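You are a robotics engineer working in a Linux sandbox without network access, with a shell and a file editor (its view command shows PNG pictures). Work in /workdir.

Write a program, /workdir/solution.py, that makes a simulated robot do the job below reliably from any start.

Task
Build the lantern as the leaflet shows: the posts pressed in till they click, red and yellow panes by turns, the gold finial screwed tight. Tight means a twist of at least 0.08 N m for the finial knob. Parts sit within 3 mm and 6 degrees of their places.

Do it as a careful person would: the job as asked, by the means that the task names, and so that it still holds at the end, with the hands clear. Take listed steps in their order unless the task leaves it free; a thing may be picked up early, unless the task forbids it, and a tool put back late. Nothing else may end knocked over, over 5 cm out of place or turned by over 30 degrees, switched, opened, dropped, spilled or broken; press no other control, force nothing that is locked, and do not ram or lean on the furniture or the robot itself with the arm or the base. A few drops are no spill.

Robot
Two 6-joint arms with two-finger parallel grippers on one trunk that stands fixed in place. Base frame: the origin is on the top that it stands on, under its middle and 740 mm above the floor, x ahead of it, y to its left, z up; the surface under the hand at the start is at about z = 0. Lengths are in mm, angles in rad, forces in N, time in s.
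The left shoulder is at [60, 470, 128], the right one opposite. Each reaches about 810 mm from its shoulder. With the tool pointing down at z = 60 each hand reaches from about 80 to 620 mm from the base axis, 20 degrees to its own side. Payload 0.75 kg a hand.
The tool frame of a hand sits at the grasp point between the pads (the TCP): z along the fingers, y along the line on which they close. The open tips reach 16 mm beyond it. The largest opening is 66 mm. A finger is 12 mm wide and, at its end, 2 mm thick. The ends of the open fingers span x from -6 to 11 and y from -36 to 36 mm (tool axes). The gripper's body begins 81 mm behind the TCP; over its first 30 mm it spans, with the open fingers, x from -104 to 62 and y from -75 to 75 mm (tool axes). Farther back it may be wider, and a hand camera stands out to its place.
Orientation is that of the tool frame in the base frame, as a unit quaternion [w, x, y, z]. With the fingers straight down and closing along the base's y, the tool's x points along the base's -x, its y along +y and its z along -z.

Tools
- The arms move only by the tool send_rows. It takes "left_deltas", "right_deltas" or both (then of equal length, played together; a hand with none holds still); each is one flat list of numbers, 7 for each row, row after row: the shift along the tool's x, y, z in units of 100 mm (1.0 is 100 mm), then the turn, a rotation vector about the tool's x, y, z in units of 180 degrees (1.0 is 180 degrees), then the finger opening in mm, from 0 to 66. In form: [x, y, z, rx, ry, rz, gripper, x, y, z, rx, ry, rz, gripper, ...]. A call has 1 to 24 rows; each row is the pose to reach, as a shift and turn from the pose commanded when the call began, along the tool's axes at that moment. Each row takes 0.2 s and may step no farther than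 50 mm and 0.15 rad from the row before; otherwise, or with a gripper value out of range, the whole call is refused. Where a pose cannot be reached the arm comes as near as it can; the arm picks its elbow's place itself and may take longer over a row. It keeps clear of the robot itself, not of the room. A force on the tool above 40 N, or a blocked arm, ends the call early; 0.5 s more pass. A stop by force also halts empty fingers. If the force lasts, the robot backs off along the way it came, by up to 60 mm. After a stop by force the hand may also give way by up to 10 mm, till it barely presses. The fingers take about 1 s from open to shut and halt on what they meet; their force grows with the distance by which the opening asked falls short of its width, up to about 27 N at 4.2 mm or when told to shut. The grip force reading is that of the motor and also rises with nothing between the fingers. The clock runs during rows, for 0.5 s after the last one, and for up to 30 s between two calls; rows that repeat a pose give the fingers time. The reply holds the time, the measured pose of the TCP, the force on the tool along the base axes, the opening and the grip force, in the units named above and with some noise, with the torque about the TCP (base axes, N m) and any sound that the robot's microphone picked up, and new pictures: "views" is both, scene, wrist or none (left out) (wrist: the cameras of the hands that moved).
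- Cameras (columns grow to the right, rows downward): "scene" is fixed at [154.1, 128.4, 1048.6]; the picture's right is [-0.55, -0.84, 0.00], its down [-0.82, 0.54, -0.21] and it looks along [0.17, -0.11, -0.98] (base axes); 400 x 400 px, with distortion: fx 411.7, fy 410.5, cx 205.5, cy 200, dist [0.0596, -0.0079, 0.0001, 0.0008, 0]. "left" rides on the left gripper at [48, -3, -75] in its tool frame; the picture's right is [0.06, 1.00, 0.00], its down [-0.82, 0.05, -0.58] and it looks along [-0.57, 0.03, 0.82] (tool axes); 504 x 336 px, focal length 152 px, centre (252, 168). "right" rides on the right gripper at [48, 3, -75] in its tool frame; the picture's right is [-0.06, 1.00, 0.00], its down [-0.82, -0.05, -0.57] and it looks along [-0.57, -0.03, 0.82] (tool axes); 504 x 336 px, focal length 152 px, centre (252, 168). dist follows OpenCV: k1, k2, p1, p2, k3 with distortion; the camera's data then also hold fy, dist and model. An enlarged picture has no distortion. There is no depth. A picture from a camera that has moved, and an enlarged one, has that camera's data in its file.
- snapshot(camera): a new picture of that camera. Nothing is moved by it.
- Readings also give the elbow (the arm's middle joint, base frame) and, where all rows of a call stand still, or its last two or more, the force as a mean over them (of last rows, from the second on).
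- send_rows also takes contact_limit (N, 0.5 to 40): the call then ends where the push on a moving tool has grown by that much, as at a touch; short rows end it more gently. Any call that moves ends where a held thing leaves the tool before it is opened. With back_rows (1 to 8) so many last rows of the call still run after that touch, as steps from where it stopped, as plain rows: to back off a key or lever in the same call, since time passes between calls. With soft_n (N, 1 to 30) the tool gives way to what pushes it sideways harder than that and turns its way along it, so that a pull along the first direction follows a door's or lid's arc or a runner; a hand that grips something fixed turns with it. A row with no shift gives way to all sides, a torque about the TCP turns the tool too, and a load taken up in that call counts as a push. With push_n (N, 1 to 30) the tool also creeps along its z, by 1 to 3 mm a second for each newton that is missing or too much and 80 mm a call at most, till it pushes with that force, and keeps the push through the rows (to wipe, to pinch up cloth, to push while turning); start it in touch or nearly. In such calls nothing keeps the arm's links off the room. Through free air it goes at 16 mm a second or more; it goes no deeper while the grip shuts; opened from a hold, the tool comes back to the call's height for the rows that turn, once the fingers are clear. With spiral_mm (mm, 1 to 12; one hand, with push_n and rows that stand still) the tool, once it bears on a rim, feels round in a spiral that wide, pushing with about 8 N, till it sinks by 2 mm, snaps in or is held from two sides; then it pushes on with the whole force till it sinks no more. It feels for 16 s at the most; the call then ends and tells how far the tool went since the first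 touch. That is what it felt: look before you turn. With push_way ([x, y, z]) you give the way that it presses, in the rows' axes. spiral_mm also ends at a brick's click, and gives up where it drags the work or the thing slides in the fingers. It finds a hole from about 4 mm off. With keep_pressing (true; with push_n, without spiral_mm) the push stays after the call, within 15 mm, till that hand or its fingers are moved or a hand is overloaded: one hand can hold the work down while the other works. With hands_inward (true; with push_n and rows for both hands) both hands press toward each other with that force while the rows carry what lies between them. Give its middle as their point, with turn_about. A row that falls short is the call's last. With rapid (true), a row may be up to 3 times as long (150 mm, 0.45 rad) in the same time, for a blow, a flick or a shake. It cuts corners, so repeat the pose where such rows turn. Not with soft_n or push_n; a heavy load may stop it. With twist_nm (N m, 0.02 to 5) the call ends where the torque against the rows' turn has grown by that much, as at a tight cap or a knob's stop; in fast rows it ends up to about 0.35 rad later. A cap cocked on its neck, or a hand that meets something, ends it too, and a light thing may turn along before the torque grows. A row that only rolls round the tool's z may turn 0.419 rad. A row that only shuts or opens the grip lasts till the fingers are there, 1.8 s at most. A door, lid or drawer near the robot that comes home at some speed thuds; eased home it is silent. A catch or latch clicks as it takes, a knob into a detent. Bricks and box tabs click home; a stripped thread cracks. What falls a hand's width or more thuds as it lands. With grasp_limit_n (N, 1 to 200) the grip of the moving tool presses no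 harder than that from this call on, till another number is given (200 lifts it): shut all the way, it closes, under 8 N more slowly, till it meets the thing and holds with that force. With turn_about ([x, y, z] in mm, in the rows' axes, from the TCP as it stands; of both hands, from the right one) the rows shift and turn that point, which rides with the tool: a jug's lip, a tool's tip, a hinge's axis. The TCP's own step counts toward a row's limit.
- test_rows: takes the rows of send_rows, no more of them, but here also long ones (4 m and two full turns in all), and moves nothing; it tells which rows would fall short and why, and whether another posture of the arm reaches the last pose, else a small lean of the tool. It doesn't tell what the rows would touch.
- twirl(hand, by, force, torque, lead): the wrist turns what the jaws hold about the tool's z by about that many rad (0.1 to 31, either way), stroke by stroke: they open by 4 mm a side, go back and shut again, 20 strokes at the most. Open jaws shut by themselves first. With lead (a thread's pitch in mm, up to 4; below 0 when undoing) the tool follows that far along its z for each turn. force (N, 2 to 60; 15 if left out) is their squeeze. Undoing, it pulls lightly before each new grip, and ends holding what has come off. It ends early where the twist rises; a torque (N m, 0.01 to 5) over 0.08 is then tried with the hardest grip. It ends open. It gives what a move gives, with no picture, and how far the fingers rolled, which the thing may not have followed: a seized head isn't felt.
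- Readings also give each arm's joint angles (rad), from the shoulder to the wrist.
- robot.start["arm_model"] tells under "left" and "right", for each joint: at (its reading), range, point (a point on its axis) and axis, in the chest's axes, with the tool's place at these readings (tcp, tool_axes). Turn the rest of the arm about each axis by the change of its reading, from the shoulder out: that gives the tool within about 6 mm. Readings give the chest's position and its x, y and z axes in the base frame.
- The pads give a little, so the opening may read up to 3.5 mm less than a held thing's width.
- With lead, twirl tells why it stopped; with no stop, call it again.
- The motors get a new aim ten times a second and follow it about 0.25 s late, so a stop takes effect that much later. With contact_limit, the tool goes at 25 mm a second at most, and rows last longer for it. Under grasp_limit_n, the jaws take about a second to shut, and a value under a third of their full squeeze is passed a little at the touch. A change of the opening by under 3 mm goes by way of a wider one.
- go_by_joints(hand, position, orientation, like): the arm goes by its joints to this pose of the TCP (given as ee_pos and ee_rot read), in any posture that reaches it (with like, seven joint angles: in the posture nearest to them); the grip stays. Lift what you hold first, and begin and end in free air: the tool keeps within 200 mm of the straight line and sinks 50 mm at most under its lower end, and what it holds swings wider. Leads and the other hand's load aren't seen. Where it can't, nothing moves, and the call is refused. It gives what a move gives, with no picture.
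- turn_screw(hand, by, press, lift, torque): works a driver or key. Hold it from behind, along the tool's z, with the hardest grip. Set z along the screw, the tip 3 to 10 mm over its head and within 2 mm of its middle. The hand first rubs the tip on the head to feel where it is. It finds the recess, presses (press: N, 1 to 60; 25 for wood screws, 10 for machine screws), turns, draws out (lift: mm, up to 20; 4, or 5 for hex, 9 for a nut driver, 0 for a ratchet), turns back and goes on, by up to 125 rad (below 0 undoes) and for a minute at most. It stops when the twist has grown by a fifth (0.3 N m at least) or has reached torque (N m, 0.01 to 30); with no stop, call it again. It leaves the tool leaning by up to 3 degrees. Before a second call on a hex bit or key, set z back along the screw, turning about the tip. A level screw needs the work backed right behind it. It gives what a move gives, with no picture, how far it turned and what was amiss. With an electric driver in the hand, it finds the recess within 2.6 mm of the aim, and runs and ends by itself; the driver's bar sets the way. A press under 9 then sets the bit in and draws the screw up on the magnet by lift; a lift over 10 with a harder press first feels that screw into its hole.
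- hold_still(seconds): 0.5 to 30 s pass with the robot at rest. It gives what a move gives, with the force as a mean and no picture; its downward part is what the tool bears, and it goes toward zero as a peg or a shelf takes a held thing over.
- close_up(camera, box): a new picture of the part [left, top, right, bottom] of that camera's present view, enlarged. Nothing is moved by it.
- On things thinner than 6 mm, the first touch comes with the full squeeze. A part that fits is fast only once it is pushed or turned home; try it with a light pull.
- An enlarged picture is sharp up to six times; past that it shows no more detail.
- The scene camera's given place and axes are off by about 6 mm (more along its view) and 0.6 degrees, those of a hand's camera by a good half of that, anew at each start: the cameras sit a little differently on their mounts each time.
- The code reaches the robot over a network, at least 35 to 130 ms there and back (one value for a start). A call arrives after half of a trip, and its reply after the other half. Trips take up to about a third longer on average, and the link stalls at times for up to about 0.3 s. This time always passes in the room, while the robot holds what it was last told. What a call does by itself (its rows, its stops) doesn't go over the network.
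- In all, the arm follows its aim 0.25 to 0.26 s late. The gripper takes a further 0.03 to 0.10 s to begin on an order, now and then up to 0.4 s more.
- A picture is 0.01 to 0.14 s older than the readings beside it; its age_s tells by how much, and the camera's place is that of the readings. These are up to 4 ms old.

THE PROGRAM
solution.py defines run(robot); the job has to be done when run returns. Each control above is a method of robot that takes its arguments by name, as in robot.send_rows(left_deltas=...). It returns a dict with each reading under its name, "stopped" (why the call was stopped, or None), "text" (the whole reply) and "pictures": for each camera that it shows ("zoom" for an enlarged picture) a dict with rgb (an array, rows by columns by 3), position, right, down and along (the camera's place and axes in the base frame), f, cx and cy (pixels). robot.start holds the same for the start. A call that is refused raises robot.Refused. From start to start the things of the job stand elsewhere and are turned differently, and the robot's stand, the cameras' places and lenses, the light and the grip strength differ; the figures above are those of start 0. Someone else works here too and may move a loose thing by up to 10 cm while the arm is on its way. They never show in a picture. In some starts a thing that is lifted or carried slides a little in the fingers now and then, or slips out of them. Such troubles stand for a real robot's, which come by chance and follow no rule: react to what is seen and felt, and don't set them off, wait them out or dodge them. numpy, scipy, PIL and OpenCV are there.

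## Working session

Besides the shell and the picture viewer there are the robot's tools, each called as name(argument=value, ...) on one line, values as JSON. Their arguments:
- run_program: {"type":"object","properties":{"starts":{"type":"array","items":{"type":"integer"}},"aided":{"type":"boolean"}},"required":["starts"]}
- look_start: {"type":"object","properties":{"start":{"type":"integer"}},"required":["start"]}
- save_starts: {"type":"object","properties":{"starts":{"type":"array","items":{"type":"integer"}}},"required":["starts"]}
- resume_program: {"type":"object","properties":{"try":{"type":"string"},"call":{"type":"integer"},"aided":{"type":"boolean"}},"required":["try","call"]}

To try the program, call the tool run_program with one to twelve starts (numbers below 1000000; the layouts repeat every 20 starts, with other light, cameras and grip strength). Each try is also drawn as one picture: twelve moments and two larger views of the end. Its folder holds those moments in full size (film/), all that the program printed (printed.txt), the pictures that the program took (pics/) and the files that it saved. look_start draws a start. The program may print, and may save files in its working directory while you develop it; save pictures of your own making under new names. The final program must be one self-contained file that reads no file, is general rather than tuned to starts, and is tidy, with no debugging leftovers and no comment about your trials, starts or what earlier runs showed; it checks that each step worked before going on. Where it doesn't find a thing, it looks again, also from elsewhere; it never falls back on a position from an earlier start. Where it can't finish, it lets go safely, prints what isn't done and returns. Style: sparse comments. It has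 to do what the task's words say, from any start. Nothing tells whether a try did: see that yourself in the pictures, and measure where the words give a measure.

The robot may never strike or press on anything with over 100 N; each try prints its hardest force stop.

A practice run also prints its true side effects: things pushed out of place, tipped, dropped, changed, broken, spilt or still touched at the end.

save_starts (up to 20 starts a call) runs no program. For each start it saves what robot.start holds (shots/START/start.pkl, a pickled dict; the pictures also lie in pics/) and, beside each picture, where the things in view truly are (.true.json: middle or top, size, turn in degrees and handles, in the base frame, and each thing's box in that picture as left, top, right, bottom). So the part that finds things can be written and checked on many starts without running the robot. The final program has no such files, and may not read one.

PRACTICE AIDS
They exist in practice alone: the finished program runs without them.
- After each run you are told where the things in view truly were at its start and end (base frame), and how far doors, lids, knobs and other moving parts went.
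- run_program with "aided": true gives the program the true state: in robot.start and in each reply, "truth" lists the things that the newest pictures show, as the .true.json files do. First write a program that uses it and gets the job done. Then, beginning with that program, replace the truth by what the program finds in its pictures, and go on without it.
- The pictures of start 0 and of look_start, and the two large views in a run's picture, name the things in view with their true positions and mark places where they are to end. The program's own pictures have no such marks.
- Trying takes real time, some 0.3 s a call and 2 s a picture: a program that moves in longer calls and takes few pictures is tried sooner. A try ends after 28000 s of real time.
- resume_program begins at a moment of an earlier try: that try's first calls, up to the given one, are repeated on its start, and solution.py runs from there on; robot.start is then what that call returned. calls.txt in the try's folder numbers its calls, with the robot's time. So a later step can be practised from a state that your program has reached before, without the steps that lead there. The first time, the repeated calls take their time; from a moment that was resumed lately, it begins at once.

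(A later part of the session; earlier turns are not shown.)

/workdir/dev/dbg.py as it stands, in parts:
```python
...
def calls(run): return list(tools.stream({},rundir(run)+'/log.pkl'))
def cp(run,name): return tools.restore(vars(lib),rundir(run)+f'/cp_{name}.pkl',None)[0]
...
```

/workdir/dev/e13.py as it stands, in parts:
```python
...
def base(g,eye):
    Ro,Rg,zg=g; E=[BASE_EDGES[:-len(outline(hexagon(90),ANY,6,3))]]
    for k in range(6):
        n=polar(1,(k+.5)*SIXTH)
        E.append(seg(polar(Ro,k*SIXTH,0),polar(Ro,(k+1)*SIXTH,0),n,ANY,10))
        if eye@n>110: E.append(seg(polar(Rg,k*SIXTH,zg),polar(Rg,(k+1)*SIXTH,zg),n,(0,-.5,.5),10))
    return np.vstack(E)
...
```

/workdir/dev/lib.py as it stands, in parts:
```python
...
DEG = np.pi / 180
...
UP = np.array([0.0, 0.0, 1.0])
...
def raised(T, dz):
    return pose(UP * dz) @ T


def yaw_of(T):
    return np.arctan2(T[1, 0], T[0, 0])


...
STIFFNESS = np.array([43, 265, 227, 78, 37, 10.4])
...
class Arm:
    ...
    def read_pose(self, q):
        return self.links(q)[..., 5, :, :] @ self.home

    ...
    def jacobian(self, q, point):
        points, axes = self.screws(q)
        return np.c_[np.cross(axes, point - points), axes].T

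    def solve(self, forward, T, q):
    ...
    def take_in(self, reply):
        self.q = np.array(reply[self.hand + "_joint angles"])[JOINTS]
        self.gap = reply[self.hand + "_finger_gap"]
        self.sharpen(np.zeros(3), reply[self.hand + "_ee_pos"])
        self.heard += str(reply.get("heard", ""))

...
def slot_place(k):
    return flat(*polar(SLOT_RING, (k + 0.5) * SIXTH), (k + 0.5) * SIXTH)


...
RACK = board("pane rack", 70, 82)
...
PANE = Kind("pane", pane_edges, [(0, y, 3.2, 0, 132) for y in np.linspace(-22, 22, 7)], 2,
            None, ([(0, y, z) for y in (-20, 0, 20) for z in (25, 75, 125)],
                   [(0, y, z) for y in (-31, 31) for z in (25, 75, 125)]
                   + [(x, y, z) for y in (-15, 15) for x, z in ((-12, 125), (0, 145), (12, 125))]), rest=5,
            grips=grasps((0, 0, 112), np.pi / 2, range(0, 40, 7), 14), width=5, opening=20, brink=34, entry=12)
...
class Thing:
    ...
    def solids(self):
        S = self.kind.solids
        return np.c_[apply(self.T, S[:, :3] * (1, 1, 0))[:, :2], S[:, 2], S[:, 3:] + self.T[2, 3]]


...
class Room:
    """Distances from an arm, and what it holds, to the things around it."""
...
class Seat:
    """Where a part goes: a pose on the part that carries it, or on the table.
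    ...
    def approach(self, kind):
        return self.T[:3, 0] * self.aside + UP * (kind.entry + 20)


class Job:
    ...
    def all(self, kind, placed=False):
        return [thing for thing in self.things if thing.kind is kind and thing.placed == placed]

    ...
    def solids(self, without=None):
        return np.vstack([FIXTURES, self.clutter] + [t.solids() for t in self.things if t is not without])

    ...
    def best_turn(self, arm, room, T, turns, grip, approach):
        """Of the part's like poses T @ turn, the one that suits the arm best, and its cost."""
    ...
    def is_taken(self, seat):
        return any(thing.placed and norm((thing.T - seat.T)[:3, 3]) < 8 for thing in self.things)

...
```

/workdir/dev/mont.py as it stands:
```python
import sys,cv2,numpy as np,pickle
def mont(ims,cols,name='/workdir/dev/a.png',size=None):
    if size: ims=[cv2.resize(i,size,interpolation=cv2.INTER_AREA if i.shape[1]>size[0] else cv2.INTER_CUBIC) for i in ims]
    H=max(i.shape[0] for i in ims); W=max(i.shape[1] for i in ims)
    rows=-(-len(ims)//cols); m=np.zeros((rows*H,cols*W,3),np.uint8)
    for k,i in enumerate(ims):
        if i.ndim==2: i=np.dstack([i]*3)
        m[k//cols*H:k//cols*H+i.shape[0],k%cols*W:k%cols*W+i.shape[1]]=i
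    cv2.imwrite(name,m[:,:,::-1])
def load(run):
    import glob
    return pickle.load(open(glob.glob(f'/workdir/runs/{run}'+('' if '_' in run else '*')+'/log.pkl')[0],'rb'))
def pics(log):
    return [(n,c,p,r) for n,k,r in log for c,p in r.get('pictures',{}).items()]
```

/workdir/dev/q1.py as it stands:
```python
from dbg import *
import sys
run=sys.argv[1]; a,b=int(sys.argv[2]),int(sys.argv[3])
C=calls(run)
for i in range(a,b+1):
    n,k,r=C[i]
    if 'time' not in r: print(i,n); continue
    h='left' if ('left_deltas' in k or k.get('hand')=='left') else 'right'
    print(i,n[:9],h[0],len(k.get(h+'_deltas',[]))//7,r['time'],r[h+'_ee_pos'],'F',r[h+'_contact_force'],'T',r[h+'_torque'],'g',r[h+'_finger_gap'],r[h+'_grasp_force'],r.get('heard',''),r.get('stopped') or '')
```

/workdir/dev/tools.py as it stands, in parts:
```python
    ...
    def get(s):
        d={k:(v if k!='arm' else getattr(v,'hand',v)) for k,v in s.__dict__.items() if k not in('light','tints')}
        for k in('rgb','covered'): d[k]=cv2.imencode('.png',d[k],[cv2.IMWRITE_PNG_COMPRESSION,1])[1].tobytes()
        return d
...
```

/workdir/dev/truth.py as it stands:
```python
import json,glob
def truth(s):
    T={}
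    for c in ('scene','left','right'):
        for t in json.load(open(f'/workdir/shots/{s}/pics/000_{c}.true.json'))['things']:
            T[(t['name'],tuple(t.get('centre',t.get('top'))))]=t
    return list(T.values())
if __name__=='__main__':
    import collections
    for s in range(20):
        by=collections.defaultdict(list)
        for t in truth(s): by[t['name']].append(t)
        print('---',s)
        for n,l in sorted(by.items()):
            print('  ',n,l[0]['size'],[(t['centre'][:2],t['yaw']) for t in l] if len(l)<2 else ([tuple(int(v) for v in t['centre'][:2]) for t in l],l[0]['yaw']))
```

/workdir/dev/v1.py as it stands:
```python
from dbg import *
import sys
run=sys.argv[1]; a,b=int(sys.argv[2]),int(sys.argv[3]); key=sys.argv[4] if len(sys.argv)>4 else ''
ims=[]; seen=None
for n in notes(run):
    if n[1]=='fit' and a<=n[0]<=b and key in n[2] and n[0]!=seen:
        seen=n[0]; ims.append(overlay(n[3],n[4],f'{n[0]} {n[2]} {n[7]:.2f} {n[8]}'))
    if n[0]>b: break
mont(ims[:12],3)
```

View /workdir/dev/a.png

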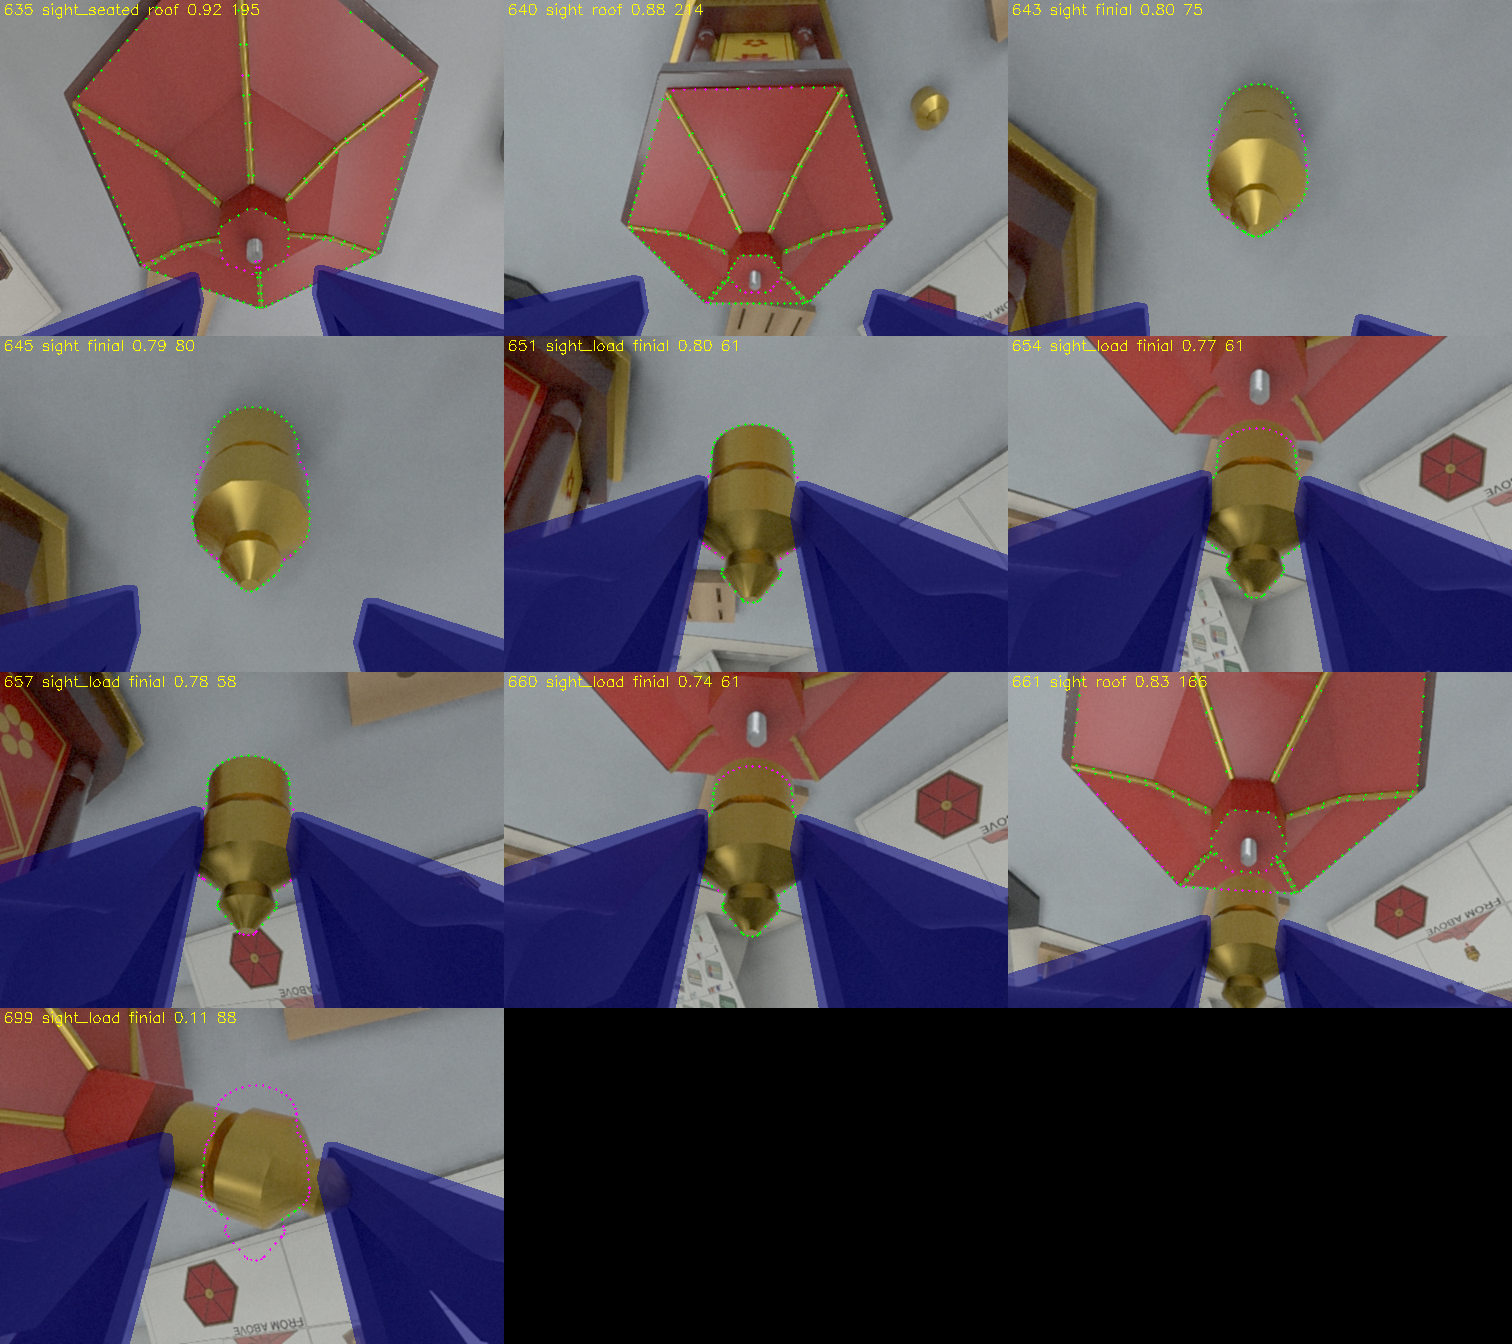

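```bash
cd /workdir/runs; for d in 025_start* 026* 027* 028_start*; do awk -v d=$d '/install finial/{p=1} p&&/peck|take finial|press/{s=s" | "$3" "$4" "$5" "$6" "$7" "$8" "$12" "$13} END{if(s)print d,s}' $d/trace.txt | cut -c1-330; done; for s in 10 16; do echo; awk '/install pane 12/{p=1} p' 028_start$s/trace.txt | grep -v "same\|\] load\|sight_load\|sight_seated" | cut -c1-170 | tail -42 | head -42; done | cut -c1-150 | tail -60
```

```text
025_start12  | take finial yellow right True gap hold dev | peck -1.57 off [1.03 1.33]    | peck 2.15 off [ 0. -0.45]   | press 0.5 short [ 0.22 -0.16 4.4, 16.3]
025_start4  | take finial yellow left True gap hold dev | peck 0.58 off [ 1.54 -1.96]   | peck 4.65 off [ 1.04 -0.4   | press 0.5 short [ 1.66 -1.57 -7.5, 11.8]
028_start0  | take finial yellow right True gap hold dev | peck -1.39 off [0.56 0.07]    | peck -1.38 off [0.86 1.43]    | peck 1.74 off [-0.89 0.07]    | press 0.5 short [-0.86 -0.44 7.38] 15.5] gap
028_start1  | take finial yellow right True gap hold dev | peck 0.42 off [0.78 1.78]    | peck 4.34 off [0.89 0.82]    | press 0.5 short [1.31 1.33 5.54] 12.8] gap
028_start13  | take finial yellow right True gap hold dev | peck -2.15 off [0.25 0.23]    | peck 1.56 off [0.15 1.37]    | press 0.5 short [0.28 1.2 7.92] 16.2] gap
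028_start15  | take finial yellow left True gap hold dev | peck -0.14 off [ 0.8 -2.46]   | peck 2.76 off [ 0.69 -1.71]   | press 0.5 short [-0.1 -1.76 6.17] 12.8] gap
028_start17  | take finial yellow right True gap hold dev | peck -1.76 off [0.51 0.58]    | peck 1.5 off [-0.66 -0.51]    | press 0.5 short [-0.35 -0.15 8.08] 16.2] gap
028_start2  | take finial yellow left True gap hold dev | peck 0.87 off [ 0.05 -1.08]   | peck -3.2 off [0.38 0.96]    | peck -2.92 off [ 1.17 -0.45]   | peck -3.08 off [-0.05 0.56]    | peck -2.91 off [ 0.37 -1.36]   | peck -2.88 off [ 0.91 -1.72]   | peck -2.98 off [ 1.12 -2.18]   | peck 0.98 off [ 1.37 -1.18]  
[857 1189s] seated pane [349.65 -71.81] [0.39 0.88 0.  ]
[861 1198s]   fit sight_lantern slack 2.5 moved [-1.28 -0.22  0.26] [0.04 0.2  0.79] share 0.45 good 64 at [290.06 -71.93  30.26]
[862 1198s]   fit sight_lantern slack 9 moved [-1.54 -1.87  0.87] [ 0.17 -0.39 -0.82] share 0.73 good 101 at [289.77 -73.59  30.87]
[863 1198s] seated pane [232.11 -72.3 ] [-3.88  0.4   0.09]
[874 1210s]   fit sight_lantern slack 2.5 moved [-0.63  1.1   0.19] [ 0.21 -0.11  1.35] share 0.46 good 64 at [289.15 -72.49  30.19]
[875 1210s]   fit sight_lantern slack 9 moved [-3.12 -4.11  1.21] [ 0.12  0.25 -1.41] share 0.51 good 76 at [286.42 -77.82  31.21]
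[877 1215s] checkpoint 13
[877 1215s] === install frame 13
[882 1225s]   fit sight_lantern slack 5 moved [-0.31  1.25  0.82] [-0.05 -0.24  0.52] share 0.47 good 155 at [289.48 -72.33  30.82]
[883 1225s]   fit sight_lantern slack 9 moved [-0.08  3.43  1.86] [ 0.28 -0.32  0.6 ] share 0.44 good 144 at [289.78 -70.12  31.86]
[886 1231s]   fit sight_lantern slack 5 moved [3.34 3.12 0.04] [-0.34  0.14  0.86] share 0.44 good 157 at [293.34 -70.36  30.04]
[887 1231s]   fit sight_lantern slack 9 moved [4.35 7.42 1.  ] [-0.1  -0.01 -0.69] share 0.39 good 151 at [294.5  -65.98  31.  ]
[890 1237s]   fit sight_lantern slack 5 moved [3.65 2.73 1.28] [-0.05  0.01  1.07] share 0.44 good 150 at [293.65 -70.74  31.28]
[891 1237s]   fit sight_lantern slack 9 moved [-0.05  0.72  1.22] [ 0.05 -0.18  0.86] share 0.43 good 145 at [289.74 -72.87  31.22]
[891 1237s] TROUBLE the base is not where it was ['build', 'put_frame', 'install', 'install', 'check_carrier']
[891 1237s] checkpoint fail
[895 1247s] real time 1565 cpu 77

[740 1082s] seated pane [239.86  -9.41] [-0.14 -1.06 -1.36]
[741 1082s] seated pane [211.64 -61.09] [-5.38 -0.15 -2.65]
[742 1082s] seated pane [ 242.28 -111.38] [-5.22  0.34 -0.39]
[743 1082s] seated pane [ 301.16 -109.98] [ 0.65 -0.44 -2.4 ]
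[744 1082s] seated pane [329.38 -58.29] [-2.   -0.69 -1.87]
[750 1099s]   fit sight_lantern slack 2.5 moved [ 0.03 -0.85  0.44] [ 0.06 -0.01 -0.02] share 0.82 good 99 at [270.54 -60.54  30.44]
[751 1099s] seated pane [298.78  -8.87] [-3.89  0.04 -0.  ]
[762 1110s]   fit sight_lantern slack 2.5 moved [ 0.54 -0.42  0.59] [-0.07 -0.08  0.01] share 0.77 good 96 at [271.08 -60.96  30.59]
[763 1110s] seated pane [299.32  -9.28] [-4.   -0.27  0.07]
[774 1121s]   fit sight_lantern slack 2.5 moved [-0.44  0.07  0.4 ] [-0.03 -0.02 -0.05] share 0.80 good 103 at [270.64 -60.88  30.4 ]
[775 1121s] seated pane [298.92  -9.24] [ 2.34  0.04 -0.  ]
[786 1132s]   fit sight_lantern slack 2.5 moved [0.01 0.28 0.26] [-0.05  0.04  0.06] share 0.83 good 106 at [270.64 -60.6   30.26]
[787 1132s] seated pane [298.88  -8.93] [-0.31  0.19 -0.34]
[795 1149s]   fit sight_lantern slack 2.5 moved [ 0.13 -0.02 -0.05] [-0.11  0.06 -0.17] share 0.82 good 112 at [270.77 -60.62  29.95]
[796 1149s] seated pane [211.89 -61.82] [-4.01  0.42 -0.6 ]
[803 1157s]   fit sight_lantern slack 2.5 moved [-0.18  0.28 -0.14] [-0.04  0.07  0.05] share 0.78 good 108 at [270.59 -60.34  29.86]
[804 1157s] seated pane [211.71 -61.59] [-4.08  0.33 -0.39]
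[811 1164s]   fit sight_lantern slack 2.5 moved [-0.03 -0.24 -0.18] [-0.08  0.1   0.01] share 0.79 good 110 at [270.55 -60.58  29.82]
[812 1164s] seated pane [211.67 -61.83] [-3.84  0.87 -1.  ]
[823 1175s]   fit sight_lantern slack 2.5 moved [ 0.06  0.11 -0.17] [-0.08  0.04  0.22] share 0.81 good 112 at [270.61 -60.47  29.83]
[824 1175s] seated pane [211.74 -61.93] [-3.78  0.88 -0.97]
[831 1183s]   fit sight_lantern slack 2.5 moved [ 0.09  0.03 -0.1 ] [-0.05  0.07 -0.08] share 0.88 good 123 at [270.7  -60.44  29.9 ]
[832 1183s] seated pane [211.81 -61.77] [-0.28  0.28 -0.28]
[838 1195s]   fit sight_lantern slack 2.5 moved [ 0.93 -0.33  0.34] [ 0.03 -0.07 -0.5 ] share 0.80 good 109 at [271.63 -60.77  30.34]
[839 1195s] seated pane [ 242.76 -111.76] [-4.22  0.64 -0.46]
[849 1205s]   fit sight_lantern slack 2.5 moved [ 0.4  -0.3   0.46] [ 0.18 -0.01 -0.23] share 0.80 good 108 at [272.03 -61.08  30.46]
[850 1205s] seated pane [ 242.76 -111.5 ] [-4.2   0.34 -0.16]
[861 1216s]   fit sight_lantern slack 2.5 moved [ 1.12 -1.36  0.84] [ 0.28 -0.08 -0.45] share 0.70 good 95 at [273.15 -62.49  30.84]
[862 1216s] seated pane [ 243.1  -111.77] [-4.2   0.23  0.06]
[873 1227s]   fit sight_lantern slack 2.5 moved [-1.83  0.18  0.07] [0.09 0.09 1.73] share 0.51 good 69 at [271.32 -62.29  30.07]
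[874 1227s]   fit sight_lantern slack 9 moved [ 2.11 -5.72  1.46] [-0.08  0.29 -1.84] share 0.47 good 74 at [275.27 -68.56  31.46]
[880 1239s]   fit sight_lantern slack 2.5 moved [-1.57  0.4   0.25] [0.12 0.02 0.28] share 0.47 good 57 at [271.58 -62.05  30.25]
[881 1239s]   fit sight_lantern slack 9 moved [-3.1  -3.03  0.63] [-0.2  -0.09  2.8 ] share 0.48 good 64 at [270.07 -65.69  30.63]
[886 1248s]   fit sight_lantern slack 5 moved [-0.03 -3.07 -0.14] [ 0.35 -0.31  0.82] share 0.33 good 107 at [273.13 -65.74  29.86]
[887 1248s]   fit sight_lantern slack 9 moved [-2.46 -1.17  0.87] [-0.42  0.29  0.95] share 0.37 good 121 at [270.7  -63.72  30.87]
[890 1253s]   fit sight_lantern slack 5 moved [-0.72 -2.35  2.09] [-0.06  0.17 -0.64] share 0.34 good 119 at [272.43 -64.98  32.09]
[891 1253s]   fit sight_lantern slack 9 moved [-1.1  -2.19  1.4 ] [-0.14  0.14 -0.3 ] share 0.36 good 124 at [272.05 -64.81  31.4 ]
[894 1260s]   fit sight_lantern slack 5 moved [-0.81 -3.41  1.18] [-0.27  0.09 -0.23] share 0.38 good 133 at [272.35 -66.1   31.18]
[895 1260s]   fit sight_lantern slack 9 moved [-1.19  6.57  1.04] [-0.   -0.    3.85] share 0.38 good 136 at [271.94 -55.5   31.04]
[895 1260s] TROUBLE the base is not where it was ['body', 'build', 'put_frame', 'straighten_panes', 'check_carrier']
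[895 1260s] checkpoint fail
[899 1269s] real time 1554 cpu 70
```

```bash
cd /workdir/dev; python3 v1.py 028_start16 838 896; python3 q1.py 028_start16 838 882 | cut -c1-150; tail -5 ../runs/028_start16/printed.txt
```

```text
838 close_up
839 close_up
840 send_rows r 1 1196.4 [257.0, -116.4, 135.5] F [1.9, 2.7, -0.6] T [-0.24, 0.18, 0.06] g 27.7 0.0  
841 send_rows r 1 1197.2 [257.1, -115.6, 135.6] F [4.8, 8.4, 1.5] T [-0.27, 0.19, -0.01] g 27.7 0.1  
842 send_rows r 1 1198.0 [256.7, -115.6, 135.6] F [1.5, 1.4, -1.6] T [0.22, -0.24, 0.0] g 27.7 0.0  
843 send_rows r 1 1198.8 [256.7, -115.7, 135.7] F [1.8, 3.3, -1.1] T [0.18, -0.23, 0.02] g 27.7 0.1  
844 send_rows r 1 1199.6 [256.7, -116.4, 135.6] F [2.1, 5.0, -1.6] T [0.29, -0.07, -0.06] g 27.7 0.1  
845 send_rows r 1 1200.7 [256.4, -116.6, 135.7] F [0.5, 1.8, -1.9] T [0.23, -0.26, 0.01] g 5.7 0.0  
846 hold_stil r 0 1202.2 [256.4, -116.6, 135.8] F [0.8, 0.2, -1.0] T [0.21, -0.21, 0.01] g 5.7 0.0  
847 send_rows r 1 1203.3 [256.3, -116.6, 135.6] F [0.4, 1.3, -0.8] T [0.23, -0.27, 0.01] g 21.7 0.0  
848 hold_stil r 0 1204.9 [256.2, -116.6, 135.7] F [0.2, 1.6, -1.8] T [0.2, -0.22, 0.01] g 21.7 0.1  
849 close_up
850 close_up
851 send_rows r 1 1206.4 [257.2, -115.3, 135.9] F [3.5, 4.8, 1.3] T [-0.22, 0.17, 0.01] g 21.7 0.1  
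852 send_rows r 1 1207.2 [257.1, -115.4, 135.9] F [2.4, 5.0, -1.0] T [0.19, -0.22, -0.01] g 21.7 0.0  
853 send_rows r 1 1208.0 [257.0, -115.5, 135.9] F [3.8, 6.6, -0.2] T [0.15, -0.2, -0.01] g 21.7 0.1  
854 send_rows r 1 1208.8 [257.0, -115.6, 135.9] F [3.1, 5.7, -0.1] T [0.14, -0.18, 0.0] g 21.7 0.2  
855 send_rows r 1 1209.6 [256.9, -115.6, 135.9] F [3.1, 5.0, -0.4] T [0.13, -0.16, -0.02] g 21.7 0.0  
856 send_rows r 1 1210.4 [255.8, -118.3, 136.2] F [-1.1, -2.6, -3.3] T [0.31, -0.1, 0.0] g 21.7 0.2  
857 send_rows r 1 1211.6 [255.8, -118.3, 136.3] F [3.1, 4.9, 1.1] T [-0.26, 0.1, 0.02] g 5.7 0.1  
858 hold_stil r 0 1213.2 [255.8, -118.3, 136.3] F [3.1, 5.1, 0.8] T [-0.2, 0.07, 0.01] g 5.7 0.1  
859 send_rows r 1 1214.3 [255.8, -118.3, 136.3] F [3.7, 5.8, 0.8] T [-0.27, 0.09, 0.03] g 21.7 0.1  
860 hold_stil r 0 1215.9 [255.7, -118.3, 136.4] F [2.8, 4.6, 0.2] T [-0.24, 0.08, -0.03] g 21.7 0.0  
861 close_up
862 close_up
863 send_rows r 1 1217.4 [257.5, -115.5, 136.3] F [2.2, 3.1, 0.0] T [-0.22, 0.24, 0.04] g 21.7 0.0  
864 send_rows r 1 1218.2 [257.1, -115.3, 136.3] F [0.2, 1.1, -1.7] T [0.22, -0.26, -0.01] g 21.7 0.0  
865 send_rows r 1 1219.0 [257.9, -115.8, 136.4] F [0.5, 4.3, -1.3] T [0.2, -0.2, 0.0] g 21.7 0.0  
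866 send_rows r 1 1219.8 [257.8, -115.9, 136.4] F [4.1, 5.8, 0.7] T [0.16, -0.21, 0.02] g 21.7 0.0  
867 send_rows r 1 1220.6 [257.6, -115.9, 136.4] F [3.4, 4.7, -0.7] T [0.12, -0.16, 0.03] g 21.7 0.0  
868 send_rows r 1 1221.5 [257.6, -115.9, 136.4] F [2.5, 4.5, -0.3] T [0.14, -0.17, 0.04] g 21.7 0.1  
869 send_rows r 1 1222.5 [257.4, -115.9, 136.4] F [1.6, 3.8, -0.9] T [0.21, -0.23, -0.01] g 5.3 0.1  
870 hold_stil r 0 1224.1 [257.2, -116.0, 136.5] F [2.5, 3.3, 0.0] T [0.27, -0.22, 0.01] g 5.3 0.0  
871 send_rows r 1 1225.1 [255.7, -115.9, 136.7] F [-0.1, 1.7, -2.3] T [0.25, -0.25, -0.03] g 22.0 0.0  
872 hold_stil r 0 1226.7 [255.6, -115.9, 136.9] F [0.9, 1.9, -1.9] T [0.21, -0.21, -0.01] g 22.0 0.0  
873 close_up
874 close_up
875 send_rows r 1 1228.8 [255.5, -115.9, 137.0] F [1.8, 3.0, 0.5] T [0.1, -0.16, 0.0] g 28.1 0.2  
876 send_rows r 8 1231.1 [255.5, -115.2, 177.5] F [0.1, 0.8, 0.3] T [0.05, -0.14, -0.01] g 28.1 0.1  
877 send_rows r 18 1235.5 [348.6, -67.1, 181.4] F [0.1, 0.5, -0.1] T [-0.19, -0.01, -0.02] g 28.1 0.0  
878 go_by_joi r 0 1236.3 [348.5, -67.0, 181.4] F [-1.1, -1.8, -1.8] T [0.16, -0.06, 0.04] g 28.1 0.0  
879 send_rows r 10 1238.9 [345.8, -66.6, 134.5] F [2.5, 5.1, 0.0] T [-0.14, 0.19, 0.0] g 28.1 0.0  
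880 close_up
881 close_up
882 send_rows r 1 1240.9 [345.9, -66.7, 134.7] F [2.7, 4.2, -0.3] T [-0.15, 0.21, -0.02] g 28.1 0.0  
Trouble the base is not where it was
time 1268.8 placed 13
```

View /workdir/dev/a.png

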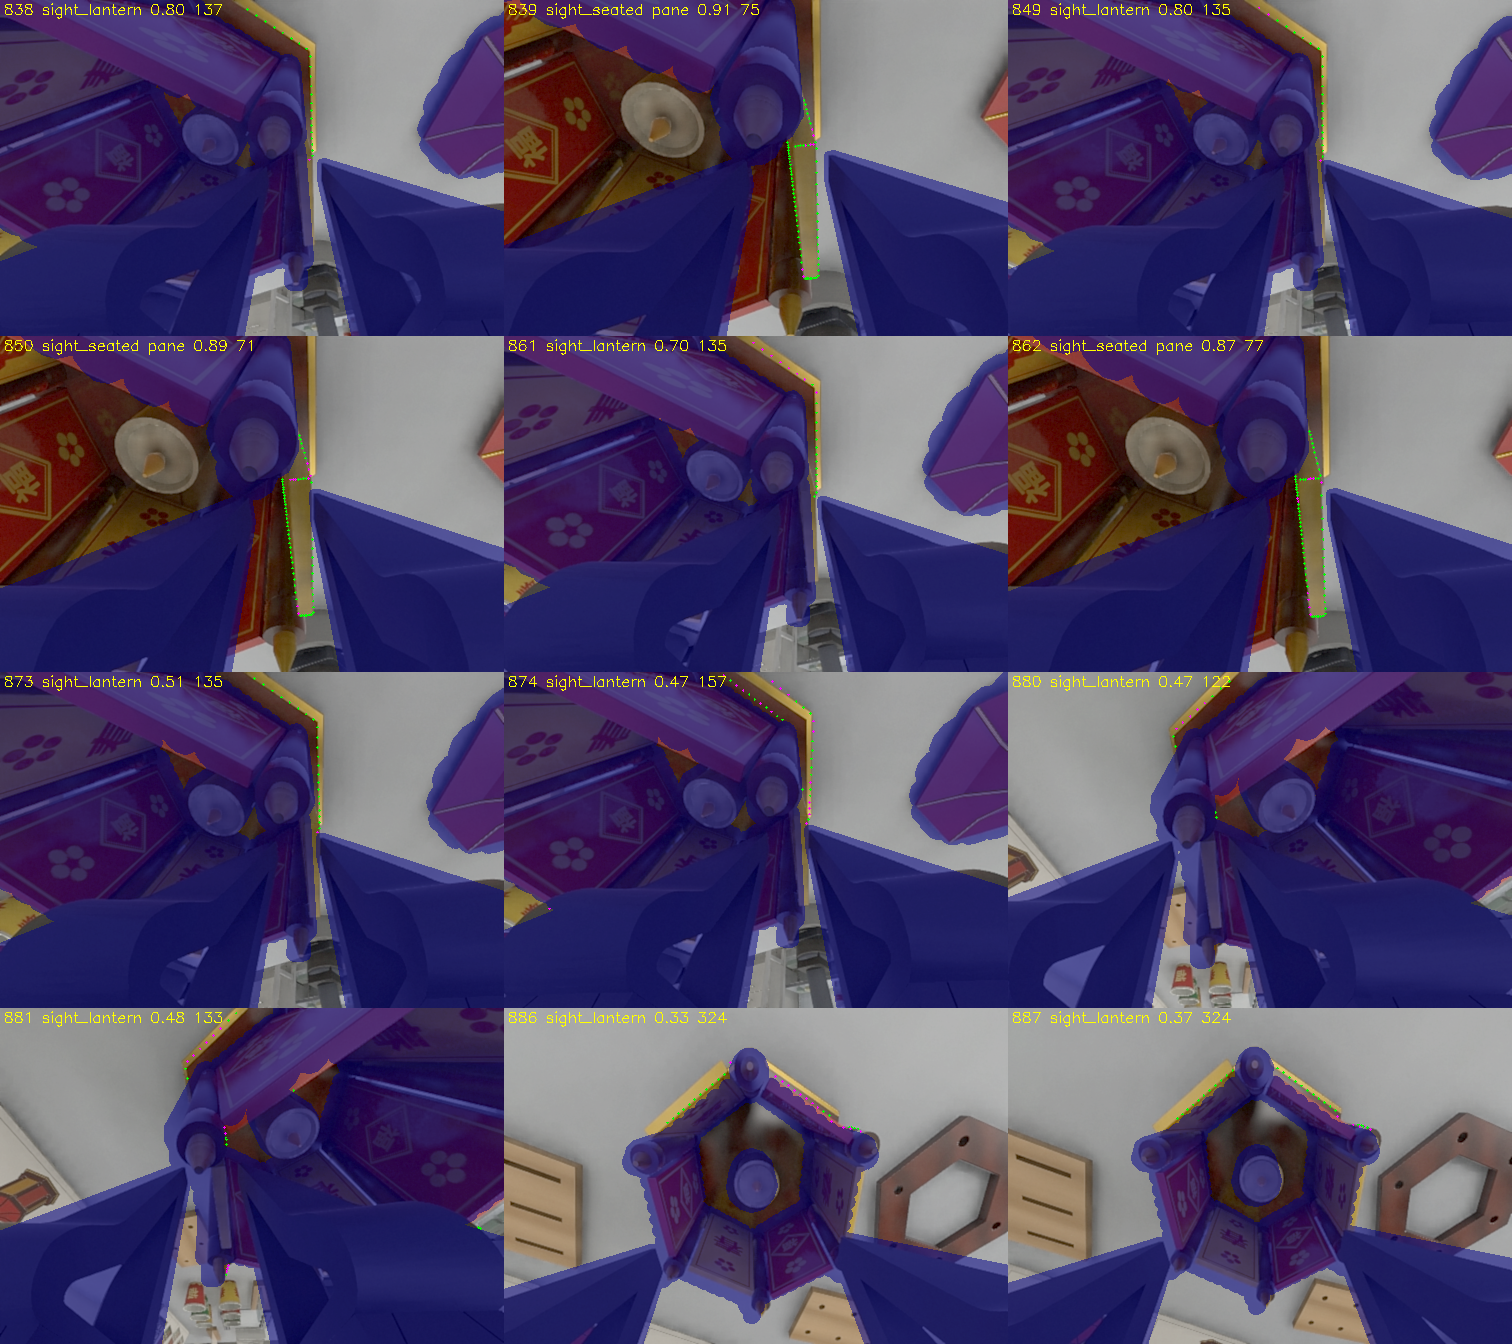

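```bash
cd /workdir/dev; cat > q2.py <<'E'
from dbg import *
import sys
for s in (16,10,0,13):
    try:
        j=cp(f'028_start{s}','fail' if s in(16,10) else '15'); R=j.base.T[:3,:3]; print(s,'orthonormal error',abs(R.T@R-np.eye(3)).max())
    except Exception as e: print(s,e)
run='028_start16'; C=calls(run); j=cp(run,'12'); arm=j.arms[1]
h='right'
for i in range(840,873):
    n,k,r=C[i]
    if 'time' not in r: continue
    q0=arm.q; arm.take_in(r)
    d=np.array(k.get(h+'_deltas',[0]*7))[-7:]
    T=arm.read_pose(arm.q); tw=np.r_[T[:3,:3]@d[:3]*100,T[:3,:3]@d[3:6]*np.pi]
    dq=np.linalg.solve(arm.jacobian(arm.q,T[:3,3]),tw)
    J=arm.jacobian(arm.q,T[:3,3]); tau=J[:3].T@r[h+'_contact_force']/1000+J[3:].T@r[h+'_torque']
    print(i,'cmd',(dq*1e3).round(1),'moved',((arm.q-q0)*1e3).round(1),'tau/K',(tau/STIFFNESS*1e3).round(1))
E
python3 q2.py; cd ../runs; for d in 028_start*; do echo $d $(grep -c "fit sight_lantern slack 2.5" $d/trace.txt) $(awk '/LET GO/{g=1} g&&/seated pane/{print $(NF-2) $(NF-1)*0; g=0}' $d/trace.txt >/dev/null; grep -A2 "LET GO" $d/trace.txt | grep "seated pane \[" | sed 's/.*\] \[ */ /' | awk '{printf "%s ",$1}'); done
```

```text
16 orthonormal error 0.04553598356631894
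10 orthonormal error 0.053503994495717744
0 orthonormal error 4.916467899462873e-09
13 orthonormal error 2.44640498747728e-07
840 cmd [ 3.  -0.7  1.1 -3.4 -5.9  5.1] moved [   13.5    54.9    47.8   239.8   125.4 -2136. ] tau/K [-1.9  2.1 -1.9 -0.4 -9.6 -4.7]
841 cmd [ 0.9 -0.   0.   0.   4.  -0. ] moved [ 0.9 -0.2  0.  -0.1 -3.9 -0. ] tau/K [ -1.3  -0.8 -12.3   0.9 -43.4   2.2]
842 cmd [ 0.3 -0.  -0.   0.   3.  -0. ] moved [-0.1 -0.2  0.3  2.   0.3 -0. ] tau/K [ -6.    1.3  -1.7  -2.8 -18.9  -1.3]
843 cmd [-2.   0.  -0.  -0.   2.4  0. ] moved [-0.1 -0.9  0.5 -0.1 -0.2 -2. ] tau/K [  0.7   0.8  -4.4  -1.2 -27.5  -3. ]
844 cmd [-0.1 -0.  -0.  -0.   1.9  0. ] moved [ 0.4  0.3 -0.3 -2.8  3.7  0. ] tau/K [  4.2   1.5  -5.8   2.9 -36.7   4.9]
845 cmd [-0. -0. -0.  0. -0. -0.] moved [ 0.3 -0.4  0.4  0.1  0.5 -0. ] tau/K [  4.3   1.7  -1.2  -0.4 -18.5  -2.2]
846 cmd [-0. -0. -0.  0. -0. -0.] moved [-0.   0.  -0.4  0.   0.7  0. ] tau/K [ -5.4   0.5  -0.7  -2.5 -10.8  -2. ]
847 cmd [-0. -0. -0.  0. -0. -0.] moved [-0.2  0.6 -0.4  0.9  1.4  0. ] tau/K [  2.9  -0.   -2.1  -0.8 -16.2  -2.2]
848 cmd [-0. -0. -0.  0. -0. -0.] moved [ 0.1 -0.2  0.   0.1  0.1 -0. ] tau/K [  5.9   1.7  -0.7   0.3 -15.6  -2. ]
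851 cmd [ -1.3  -1.8  -0.2  -0.1 -13.1  -2. ] moved [-0.  -0.4  0.1 -1.  -8.7 -0. ] tau/K [ -6.6  -0.8  -7.7  -0.8 -24.6   0.1]
852 cmd [ 0.6 -0.  -0.  -0.   8.5 -0. ] moved [-0.3 -0.1  0.2  0.9  0.2 -1. ] tau/K [  2.9   0.7  -6.7  -0.  -37.2  -0.1]
853 cmd [-0.3  0.  -0.  -0.   2.   0. ] moved [ 0.1 -0.1  0.2  0.   0.2 -0. ] tau/K [ -1.3  -0.3 -10.   -1.  -47.3   0.1]
854 cmd [ 0.1 -0.  -0.  -0.   1.7  0. ] moved [-0.1 -0.7  0.6 -0.1 -0.2  0. ] tau/K [  0.6  -0.5  -8.7  -0.5 -40.7  -0.8]
855 cmd [-0.1  0.  -0.  -0.   1.1  0. ] moved [ 0.1 -0.   0.1  0.1  0.1 -0. ] tau/K [ -3.1   0.1  -7.5  -1.2 -37.    1.2]
856 cmd [ 0.1 -0.   0.   0.   1.3 -0. ] moved [-0.4 -0.6 -0.1 -1.2 14.3 -0. ] tau/K [-2.8  3.7  6.2 -0.4  6.6 -1.1]
857 cmd [-0. -0. -0.  0. -0. -0.] moved [-0.  -0.2 -0.1  0.   0.  -0. ] tau/K [ -2.6  -0.5  -7.3  -0.9 -23.9  -0.9]
858 cmd [-0. -0. -0.  0. -0. -0.] moved [-0.  -0.5  0.8  0.  -0.6  0. ] tau/K [ -1.9  -0.2  -7.4  -0.6 -26.6  -0.2]
859 cmd [-0. -0. -0.  0. -0. -0.] moved [0. 0. 0. 0. 0. 0.] tau/K [ -3.2   0.   -8.2  -1.3 -29.6  -1.9]
860 cmd [-0. -0. -0.  0. -0. -0.] moved [ 0.1 -0.2  0.   0.1  0.1 -0. ] tau/K [ -2.7   0.8  -5.7  -0.7 -22.4   3.8]
863 cmd [  1.1  -2.1   1.9  -1.2 -18.6  -1.1] moved [  0.5  -0.5   0.6  -1.8 -17.3   0. ] tau/K [ -3.    1.3  -3.2   0.3 -12.   -2.6]
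864 cmd [-1.4 -0.  -0.  -0.   7.3  0. ] moved [ 0.1 -0.   0.1  2.   0.  -0. ] tau/K [  3.2   1.4  -0.5  -0.6 -14.2  -0.4]
865 cmd [-2.4  0.  -0.  -0.1  1.5  0. ] moved [-1.9 -0.2  0.  -0.4  0.1 -2. ] tau/K [ 15.7   1.1  -4.4   3.3 -28.6  -1. ]
866 cmd [ 4.4 -0.   0.   0.1  1.4 -0.1] moved [ 0.1 -0.1  0.2  0.   0.2 -0. ] tau/K [ -6.6  -1.8 -10.6  -2.6 -44.9  -2.9]
867 cmd [ 0.7 -0.   0.   0.   1.  -0. ] moved [ 0.3 -0.1  0.1  0.1  0.1 -0. ] tau/K [ -5.7   0.6  -6.9  -2.4 -36.1  -3.6]
868 cmd [ 0.5 -0.   0.   0.   0.8 -0. ] moved [-0.  -0.5  0.8  0.  -0.6  0. ] tau/K [  1.   -0.2  -6.8  -0.7 -33.3  -4.7]
869 cmd [-0. -0. -0.  0. -0. -0.] moved [ 0.3 -0.1  0.1  0.1  0.1 -0. ] tau/K [  4.    0.4  -5.1   0.2 -30.   -0.2]
870 cmd [-0. -0. -0.  0. -0. -0.] moved [-0.1  0.  -0.4  0.9  1.7  0. ] tau/K [ -5.2  -1.2  -6.5  -1.8 -31.5  -2.2]
871 cmd [-0. -0. -0.  0. -0. -0.] moved [ 4.2 -0.7  0.5 -1.4  1.7  3. ] tau/K [  7.9   2.3  -0.3   1.1 -16.7   1.6]
872 cmd [-0. -0. -0.  0. -0. -0.] moved [ 0.1 -0.7  0.2  0.1 -0.   0. ] tau/K [  1.    1.9  -1.4  -0.6 -18.9  -0.1]
028_start0 21 2.19 0.15 -1.7 -0.68 1.81 2.19 1.99
028_start1 20 -0.21 0.24 0.11 0.18 1.39 -0.12 0.55
028_start10 46 -2.14 3.49 1.29 -3.21 -1.33 1.86 3.66
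028_start13 28 1.19 4.03 -0.37 -1.97 0.95 2.73 1.96
028_start14 13 2.56 -0.37 0.09 0.47 0.13
028_start15 32 0.9 0.41 -3.38 0.59 4.25 0.17 -1.57
028_start16 49 2.56 -3.85 0.02 -1.35 4. 0.01 4.17
028_start17 31 -0.12 0.03 -2.76 0.17 1.38 3.51 -2.04
028_start18 12 2.1 -3.09 0.42 0.26 1.85
028_start19 10 0.12 0.28 1.83
028_start2 22 -2.55 0.15 -2.2 1.33 0.13 -0.15 1.93
028_start3 12 -1.89 2.23
```

```bash
cd /workdir; python3 - <<'E'
import json,glob
f=sorted(glob.glob('shots/*/pics/*scene*.true.json'))
print(len(f))
d=json.load(open(f[0])); d=d if isinstance(d,list) else d.get('things',d)
for t in d: print({k:v for k,v in t.items() if k!='box'})
E
cd dev; cat sim.py; cat > q3.py <<'E'
from dbg import *
for s in (14,18):
    j=cp(f'028_start{s}','fail')
    print(s,'base',j.base.T[:2,3],'rack',j.all(RACK)[0].T[:2,3],yaw_of(j.all(RACK)[0].T)/DEG)
    for p in j.things:
        if p.kind is PANE: print('  ',p.tint,p.placed,p.T[:3,3],round(yaw_of(p.T)/DEG))
    for arm in j.arms:
        for thing in j.all(PANE):
            room=Room(arm,j.solids(thing),PANE.opening)
            print(arm.hand,thing.tint,'take',[round(j.best_turn(arm,room,thing.T,PANE.turns,g,UP*54)[1],1) for g,c in PANE.grips])
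        for k in range(6):
            seat=Seat(j.base, raised(slot_place(k), -12), aside=30)
            if j.is_taken(seat): continue
            room=Room(arm,j.solids(None),17)
            print(arm.hand,'slot',seat.T[:2,3],[round(j.best_turn(arm,room,seat.T,PANE.turns,g,1.3*seat.approach(PANE))[1],1) for g,c in PANE.grips])
E
python3 q3.py | sed 's/np.float64//g'
```

```text
20
{'name': 'electric candle', 'centre': [451.0, -21.0, 36.0], 'size': [38.0, 38.0, 72.0], 'yaw': -78.0, 'tilt': 0, 'foot_top_z': [0.0, 72.0]}
{'name': 'red pane', 'centre': [397.0, -265.0, 71.0], 'size': [50.0, 5.0, 132.0], 'yaw': -86.0, 'tilt': 1, 'foot_top_z': [5.0, 137.0]}
{'name': 'red pane', 'centre': [438.0, -262.0, 71.0], 'size': [50.0, 5.0, 132.0], 'yaw': -86.0, 'tilt': 1, 'foot_top_z': [5.0, 137.0]}
{'name': 'yellow pane', 'centre': [443.0, -342.0, 71.0], 'size': [50.0, 5.0, 132.0], 'yaw': -86.0, 'tilt': 1, 'foot_top_z': [5.0, 137.0]}
{'name': 'red pane', 'centre': [483.0, -260.0, 71.0], 'size': [50.0, 5.0, 132.0], 'yaw': -86.0, 'tilt': 1, 'foot_top_z': [5.0, 137.0]}
{'name': 'yellow pane', 'centre': [488.0, -339.0, 71.0], 'size': [50.0, 5.0, 132.0], 'yaw': -86.0, 'tilt': 1, 'foot_top_z': [5.0, 137.0]}
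{'name': 'lantern frame', 'centre': [191.0, 188.0, 7.0], 'size': [180.0, 156.0, 14.0], 'yaw': -35.0, 'tilt': 0, 'foot_top_z': [0.0, 14.0]}
{'name': 'lantern roof', 'centre': [187.0, -296.0, 35.0], 'size': [168.0, 146.0, 70.0], 'yaw': 13.0, 'tilt': 0, 'foot_top_z': [0.0, 70.0]}
{'name': 'lantern post', 'centre': [404.0, 239.0, 79.0], 'size': [15.0, 15.0, 146.0], 'yaw': 110.0, 'tilt': 0, 'foot_top_z': [6.0, 152.0]}
{'name': 'lantern post', 'centre': [422.0, 190.0, 79.0], 'size': [15.0, 15.0, 146.0], 'yaw': 110.0, 'tilt': 0, 'foot_top_z': [6.0, 152.0]}
{'name': 'lantern post', 'centre': [440.0, 142.0, 79.0], 'size': [15.0, 15.0, 146.0], 'yaw': 110.0, 'tilt': 0, 'foot_top_z': [6.0, 152.0]}
{'name': 'lantern post', 'centre': [453.0, 257.0, 79.0], 'size': [15.0, 15.0, 146.0], 'yaw': 110.0, 'tilt': 0, 'foot_top_z': [6.0, 152.0]}
{'name': 'lantern post', 'centre': [471.0, 208.0, 79.0], 'size': [15.0, 15.0, 146.0], 'yaw': 110.0, 'tilt': 0, 'foot_top_z': [6.0, 152.0]}
{'name': 'lantern post', 'centre': [489.0, 160.0, 79.0], 'size': [15.0, 15.0, 146.0], 'yaw': 110.0, 'tilt': 0, 'foot_top_z': [6.0, 152.0]}
{'name': 'finial knob', 'centre': [326.0, -220.0, 22.0], 'size': [27.0, 27.0, 43.0], 'yaw': 84.0, 'tilt': 0, 'foot_top_z': [0.0, 43.0]}
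{'name': 'post holder', 'centre': [447.0, 199.0, 9.0], 'size': [150.0, 95.0, 17.0], 'yaw': -70.0, 'tilt': 0, 'foot_top_z': [0.0, 17.0]}
"""kinematic dry run on all layouts: planning only"""
from dbg import *
from truth import truth
import time,sys,traceback
BASEY={}
def make(s):
    st=pickle.load(open(f'../shots/{s}/start.pkl','rb')); job=Job(Fake(st))
    try:
        j=cp(f'{RUN}_start{s}','cal')
    except Exception: j=None
    return job,j
RUN='024'
def survey(s):
    job=cp(f'{RUN}_start{s}','cal')
    V=[n[5] for n in notes(f'{RUN}_start{s}') if n[1]=='survey' and n[4][1]==0]; W={}
    for h in('left','right'):
        P=apply(job.base.T,rings(115,40,-30))
        W[h]=np.median(np.vstack([n[2].sample(log_colours(n[2]),n[2].pixels(P)[None])[0][n[2].shows(P)] for n in notes(f'{RUN}_start{s}') if n[1]=='sight' and n[2].arm==h]),0)
    for v in V: v.table=W[v.arm]; v.covered[285:]=255
    job.decoys=[]; job.busy=None; job.clutter=np.zeros((0,5)); job.base.seat=None
    job.take_stock(V); job.floor=80.
    return job
log=[]
def follow(s,path,grip=None,**o):
    s.q=path[-1]
    if grip is not None: s.gap=grip
Arm.follow=follow; Arm.fix_aim=Arm.relax=lambda s:None; Arm.settle=lambda *a:None
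def set_grip(s,g,**o): s.gap=g or 20
Arm.set_grip=set_grip
def grips(s,k): s.gap=k.width-1; return True
Arm.grips=grips
def press(s,T,*a): s.q=s.line(T,3)[-1]; s.heard='snap'
Arm.press=press
def roll(s,by,*a,**k): s.q=s.q+np.eye(6)[5]*by; return True,.3
Arm.roll=roll
class F:
    def __init__(s,T): s.T=T; s.share=1; s.good=99
Job.sight=lambda j,a,t,r:F(t.T); Job.sight_lantern=lambda j,a,r:F(j.base.T); Job.sight_load=lambda j,a:(a.hold,False); Arm.call=lambda *a,**k:None
count={}
def seated(j,a,t):
    count[t]=count.get(t,0)+1; return np.array([3.*(count[t] in (2,3)),0,0])
Job.sight_seated=seated
_peck=Job.peck; n=[0]
def peck(j,a,t): r=_peck(j,a,t); n[0]+=a.load.kind is FINIAL; return r-(5 if a.load.kind is FINIAL and n[0]%2==1 else 0)
Job.peck=peck
_way=Room.way
def way(r,*a):
    t=time.time()
    try: c=_way(r,*a); return c
    finally:
        if time.time()-t>2: log.append('SLOW%.0f'%(time.time()-t))
Room.way=way
_take=Job.take
def take(j,a,t,g):
    log.append('%s:%s%.0f'%(a.hand[0].upper(),t.kind.name[:3],np.arccos(min(1,-g[2,2]))/DEG))
    try: return _take(j,a,t,g)
    except Trouble as e: log.append('TAKE!'+str(e)); raise ValueError
Job.take=take
def recover(j,a,t): raise ValueError(traceback.format_exc().splitlines()[-1])
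Job.recover=recover
if __name__=='__main__':
  for s in map(int,sys.argv[1:]):
    t0=time.time(); f=f'/tmp/j{s}.pkl'; import os
    if not os.path.exists(f): tools.dump(survey(s),open(f,'wb'))
    job=tools.undump(vars(lib),open(f,'rb')); t1=time.time(); log.clear()
    try: job.build(); job.withdraw()
    except Exception as e: log.append(repr(e))
    print(s,job.base.T[:2,3].round(),'%.0fs %.0fs'%(t1-t0,time.time()-t1),' '.join(log),flush=True)
14 base [294.78 -22.5 ] rack [ 472.47 -236.03] 2.9999999999997877
   red True [324.49  28.34  18.  ] -120
   yellow True [265.6   28.65  18.  ] -60
   red True [235.89 -22.19  18.  ] 0
   yellow True [265.06 -73.35  18.  ] 60
   red False [ 514.32 -193.78    5.  ] 3
   yellow False [ 518.5  -273.67    5.  ] 3
left red take [inf, inf, inf, inf, inf, inf]
left yellow take [inf, inf, inf, inf, inf, inf]
left slot [323.95 -73.66] [inf, inf, inf, inf, inf, inf]
left slot [353.67 -22.81] [inf, inf, inf, (1.5), (2.0), (2.5)]
right red take [inf, inf, inf, inf, inf, inf]
right yellow take [(0.4), (0.4), (0.6), (0.8), (1.1), (1.5)]
right slot [323.95 -73.66] [(0.0), (0.1), (0.1), (0.7), (1.8), (2.3)]
right slot [353.67 -22.81] [inf, (1.2), (0.4), (0.8), (2.0), (2.5)]
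18 base [286.63 -70.89] rack [ 455.47 -298.03] 5.999999999999788
   red True [316.18 -19.96  18.  ] -120
   yellow True [257.29 -19.83  18.  ] -60
   red True [227.74 -70.76  18.  ] 0
   yellow True [ 257.07 -121.83   18.  ] 60
   red False [ 495.05 -253.65    5.  ] 6
   yellow False [ 503.41 -333.21    5.  ] 6
left red take [inf, inf, inf, inf, inf, inf]
left yellow take [inf, inf, inf, inf, inf, inf]
left slot [ 315.96 -121.96] [inf, inf, inf, inf, inf, inf]
left slot [345.52 -71.02] [inf, inf, inf, inf, (3.2), (2.6)]
right red take [inf, inf, inf, inf, inf, inf]
right yellow take [(1.9), (0.7), (0.7), (1.0), (1.3), (1.6)]
right slot [ 315.96 -121.96] [(0.0), (0.0), (0.1), (0.7), (1.8), (2.3)]
right slot [345.52 -71.02] [(0.3), (0.1), (0.2), (0.9), (2.1), (2.6)]
```

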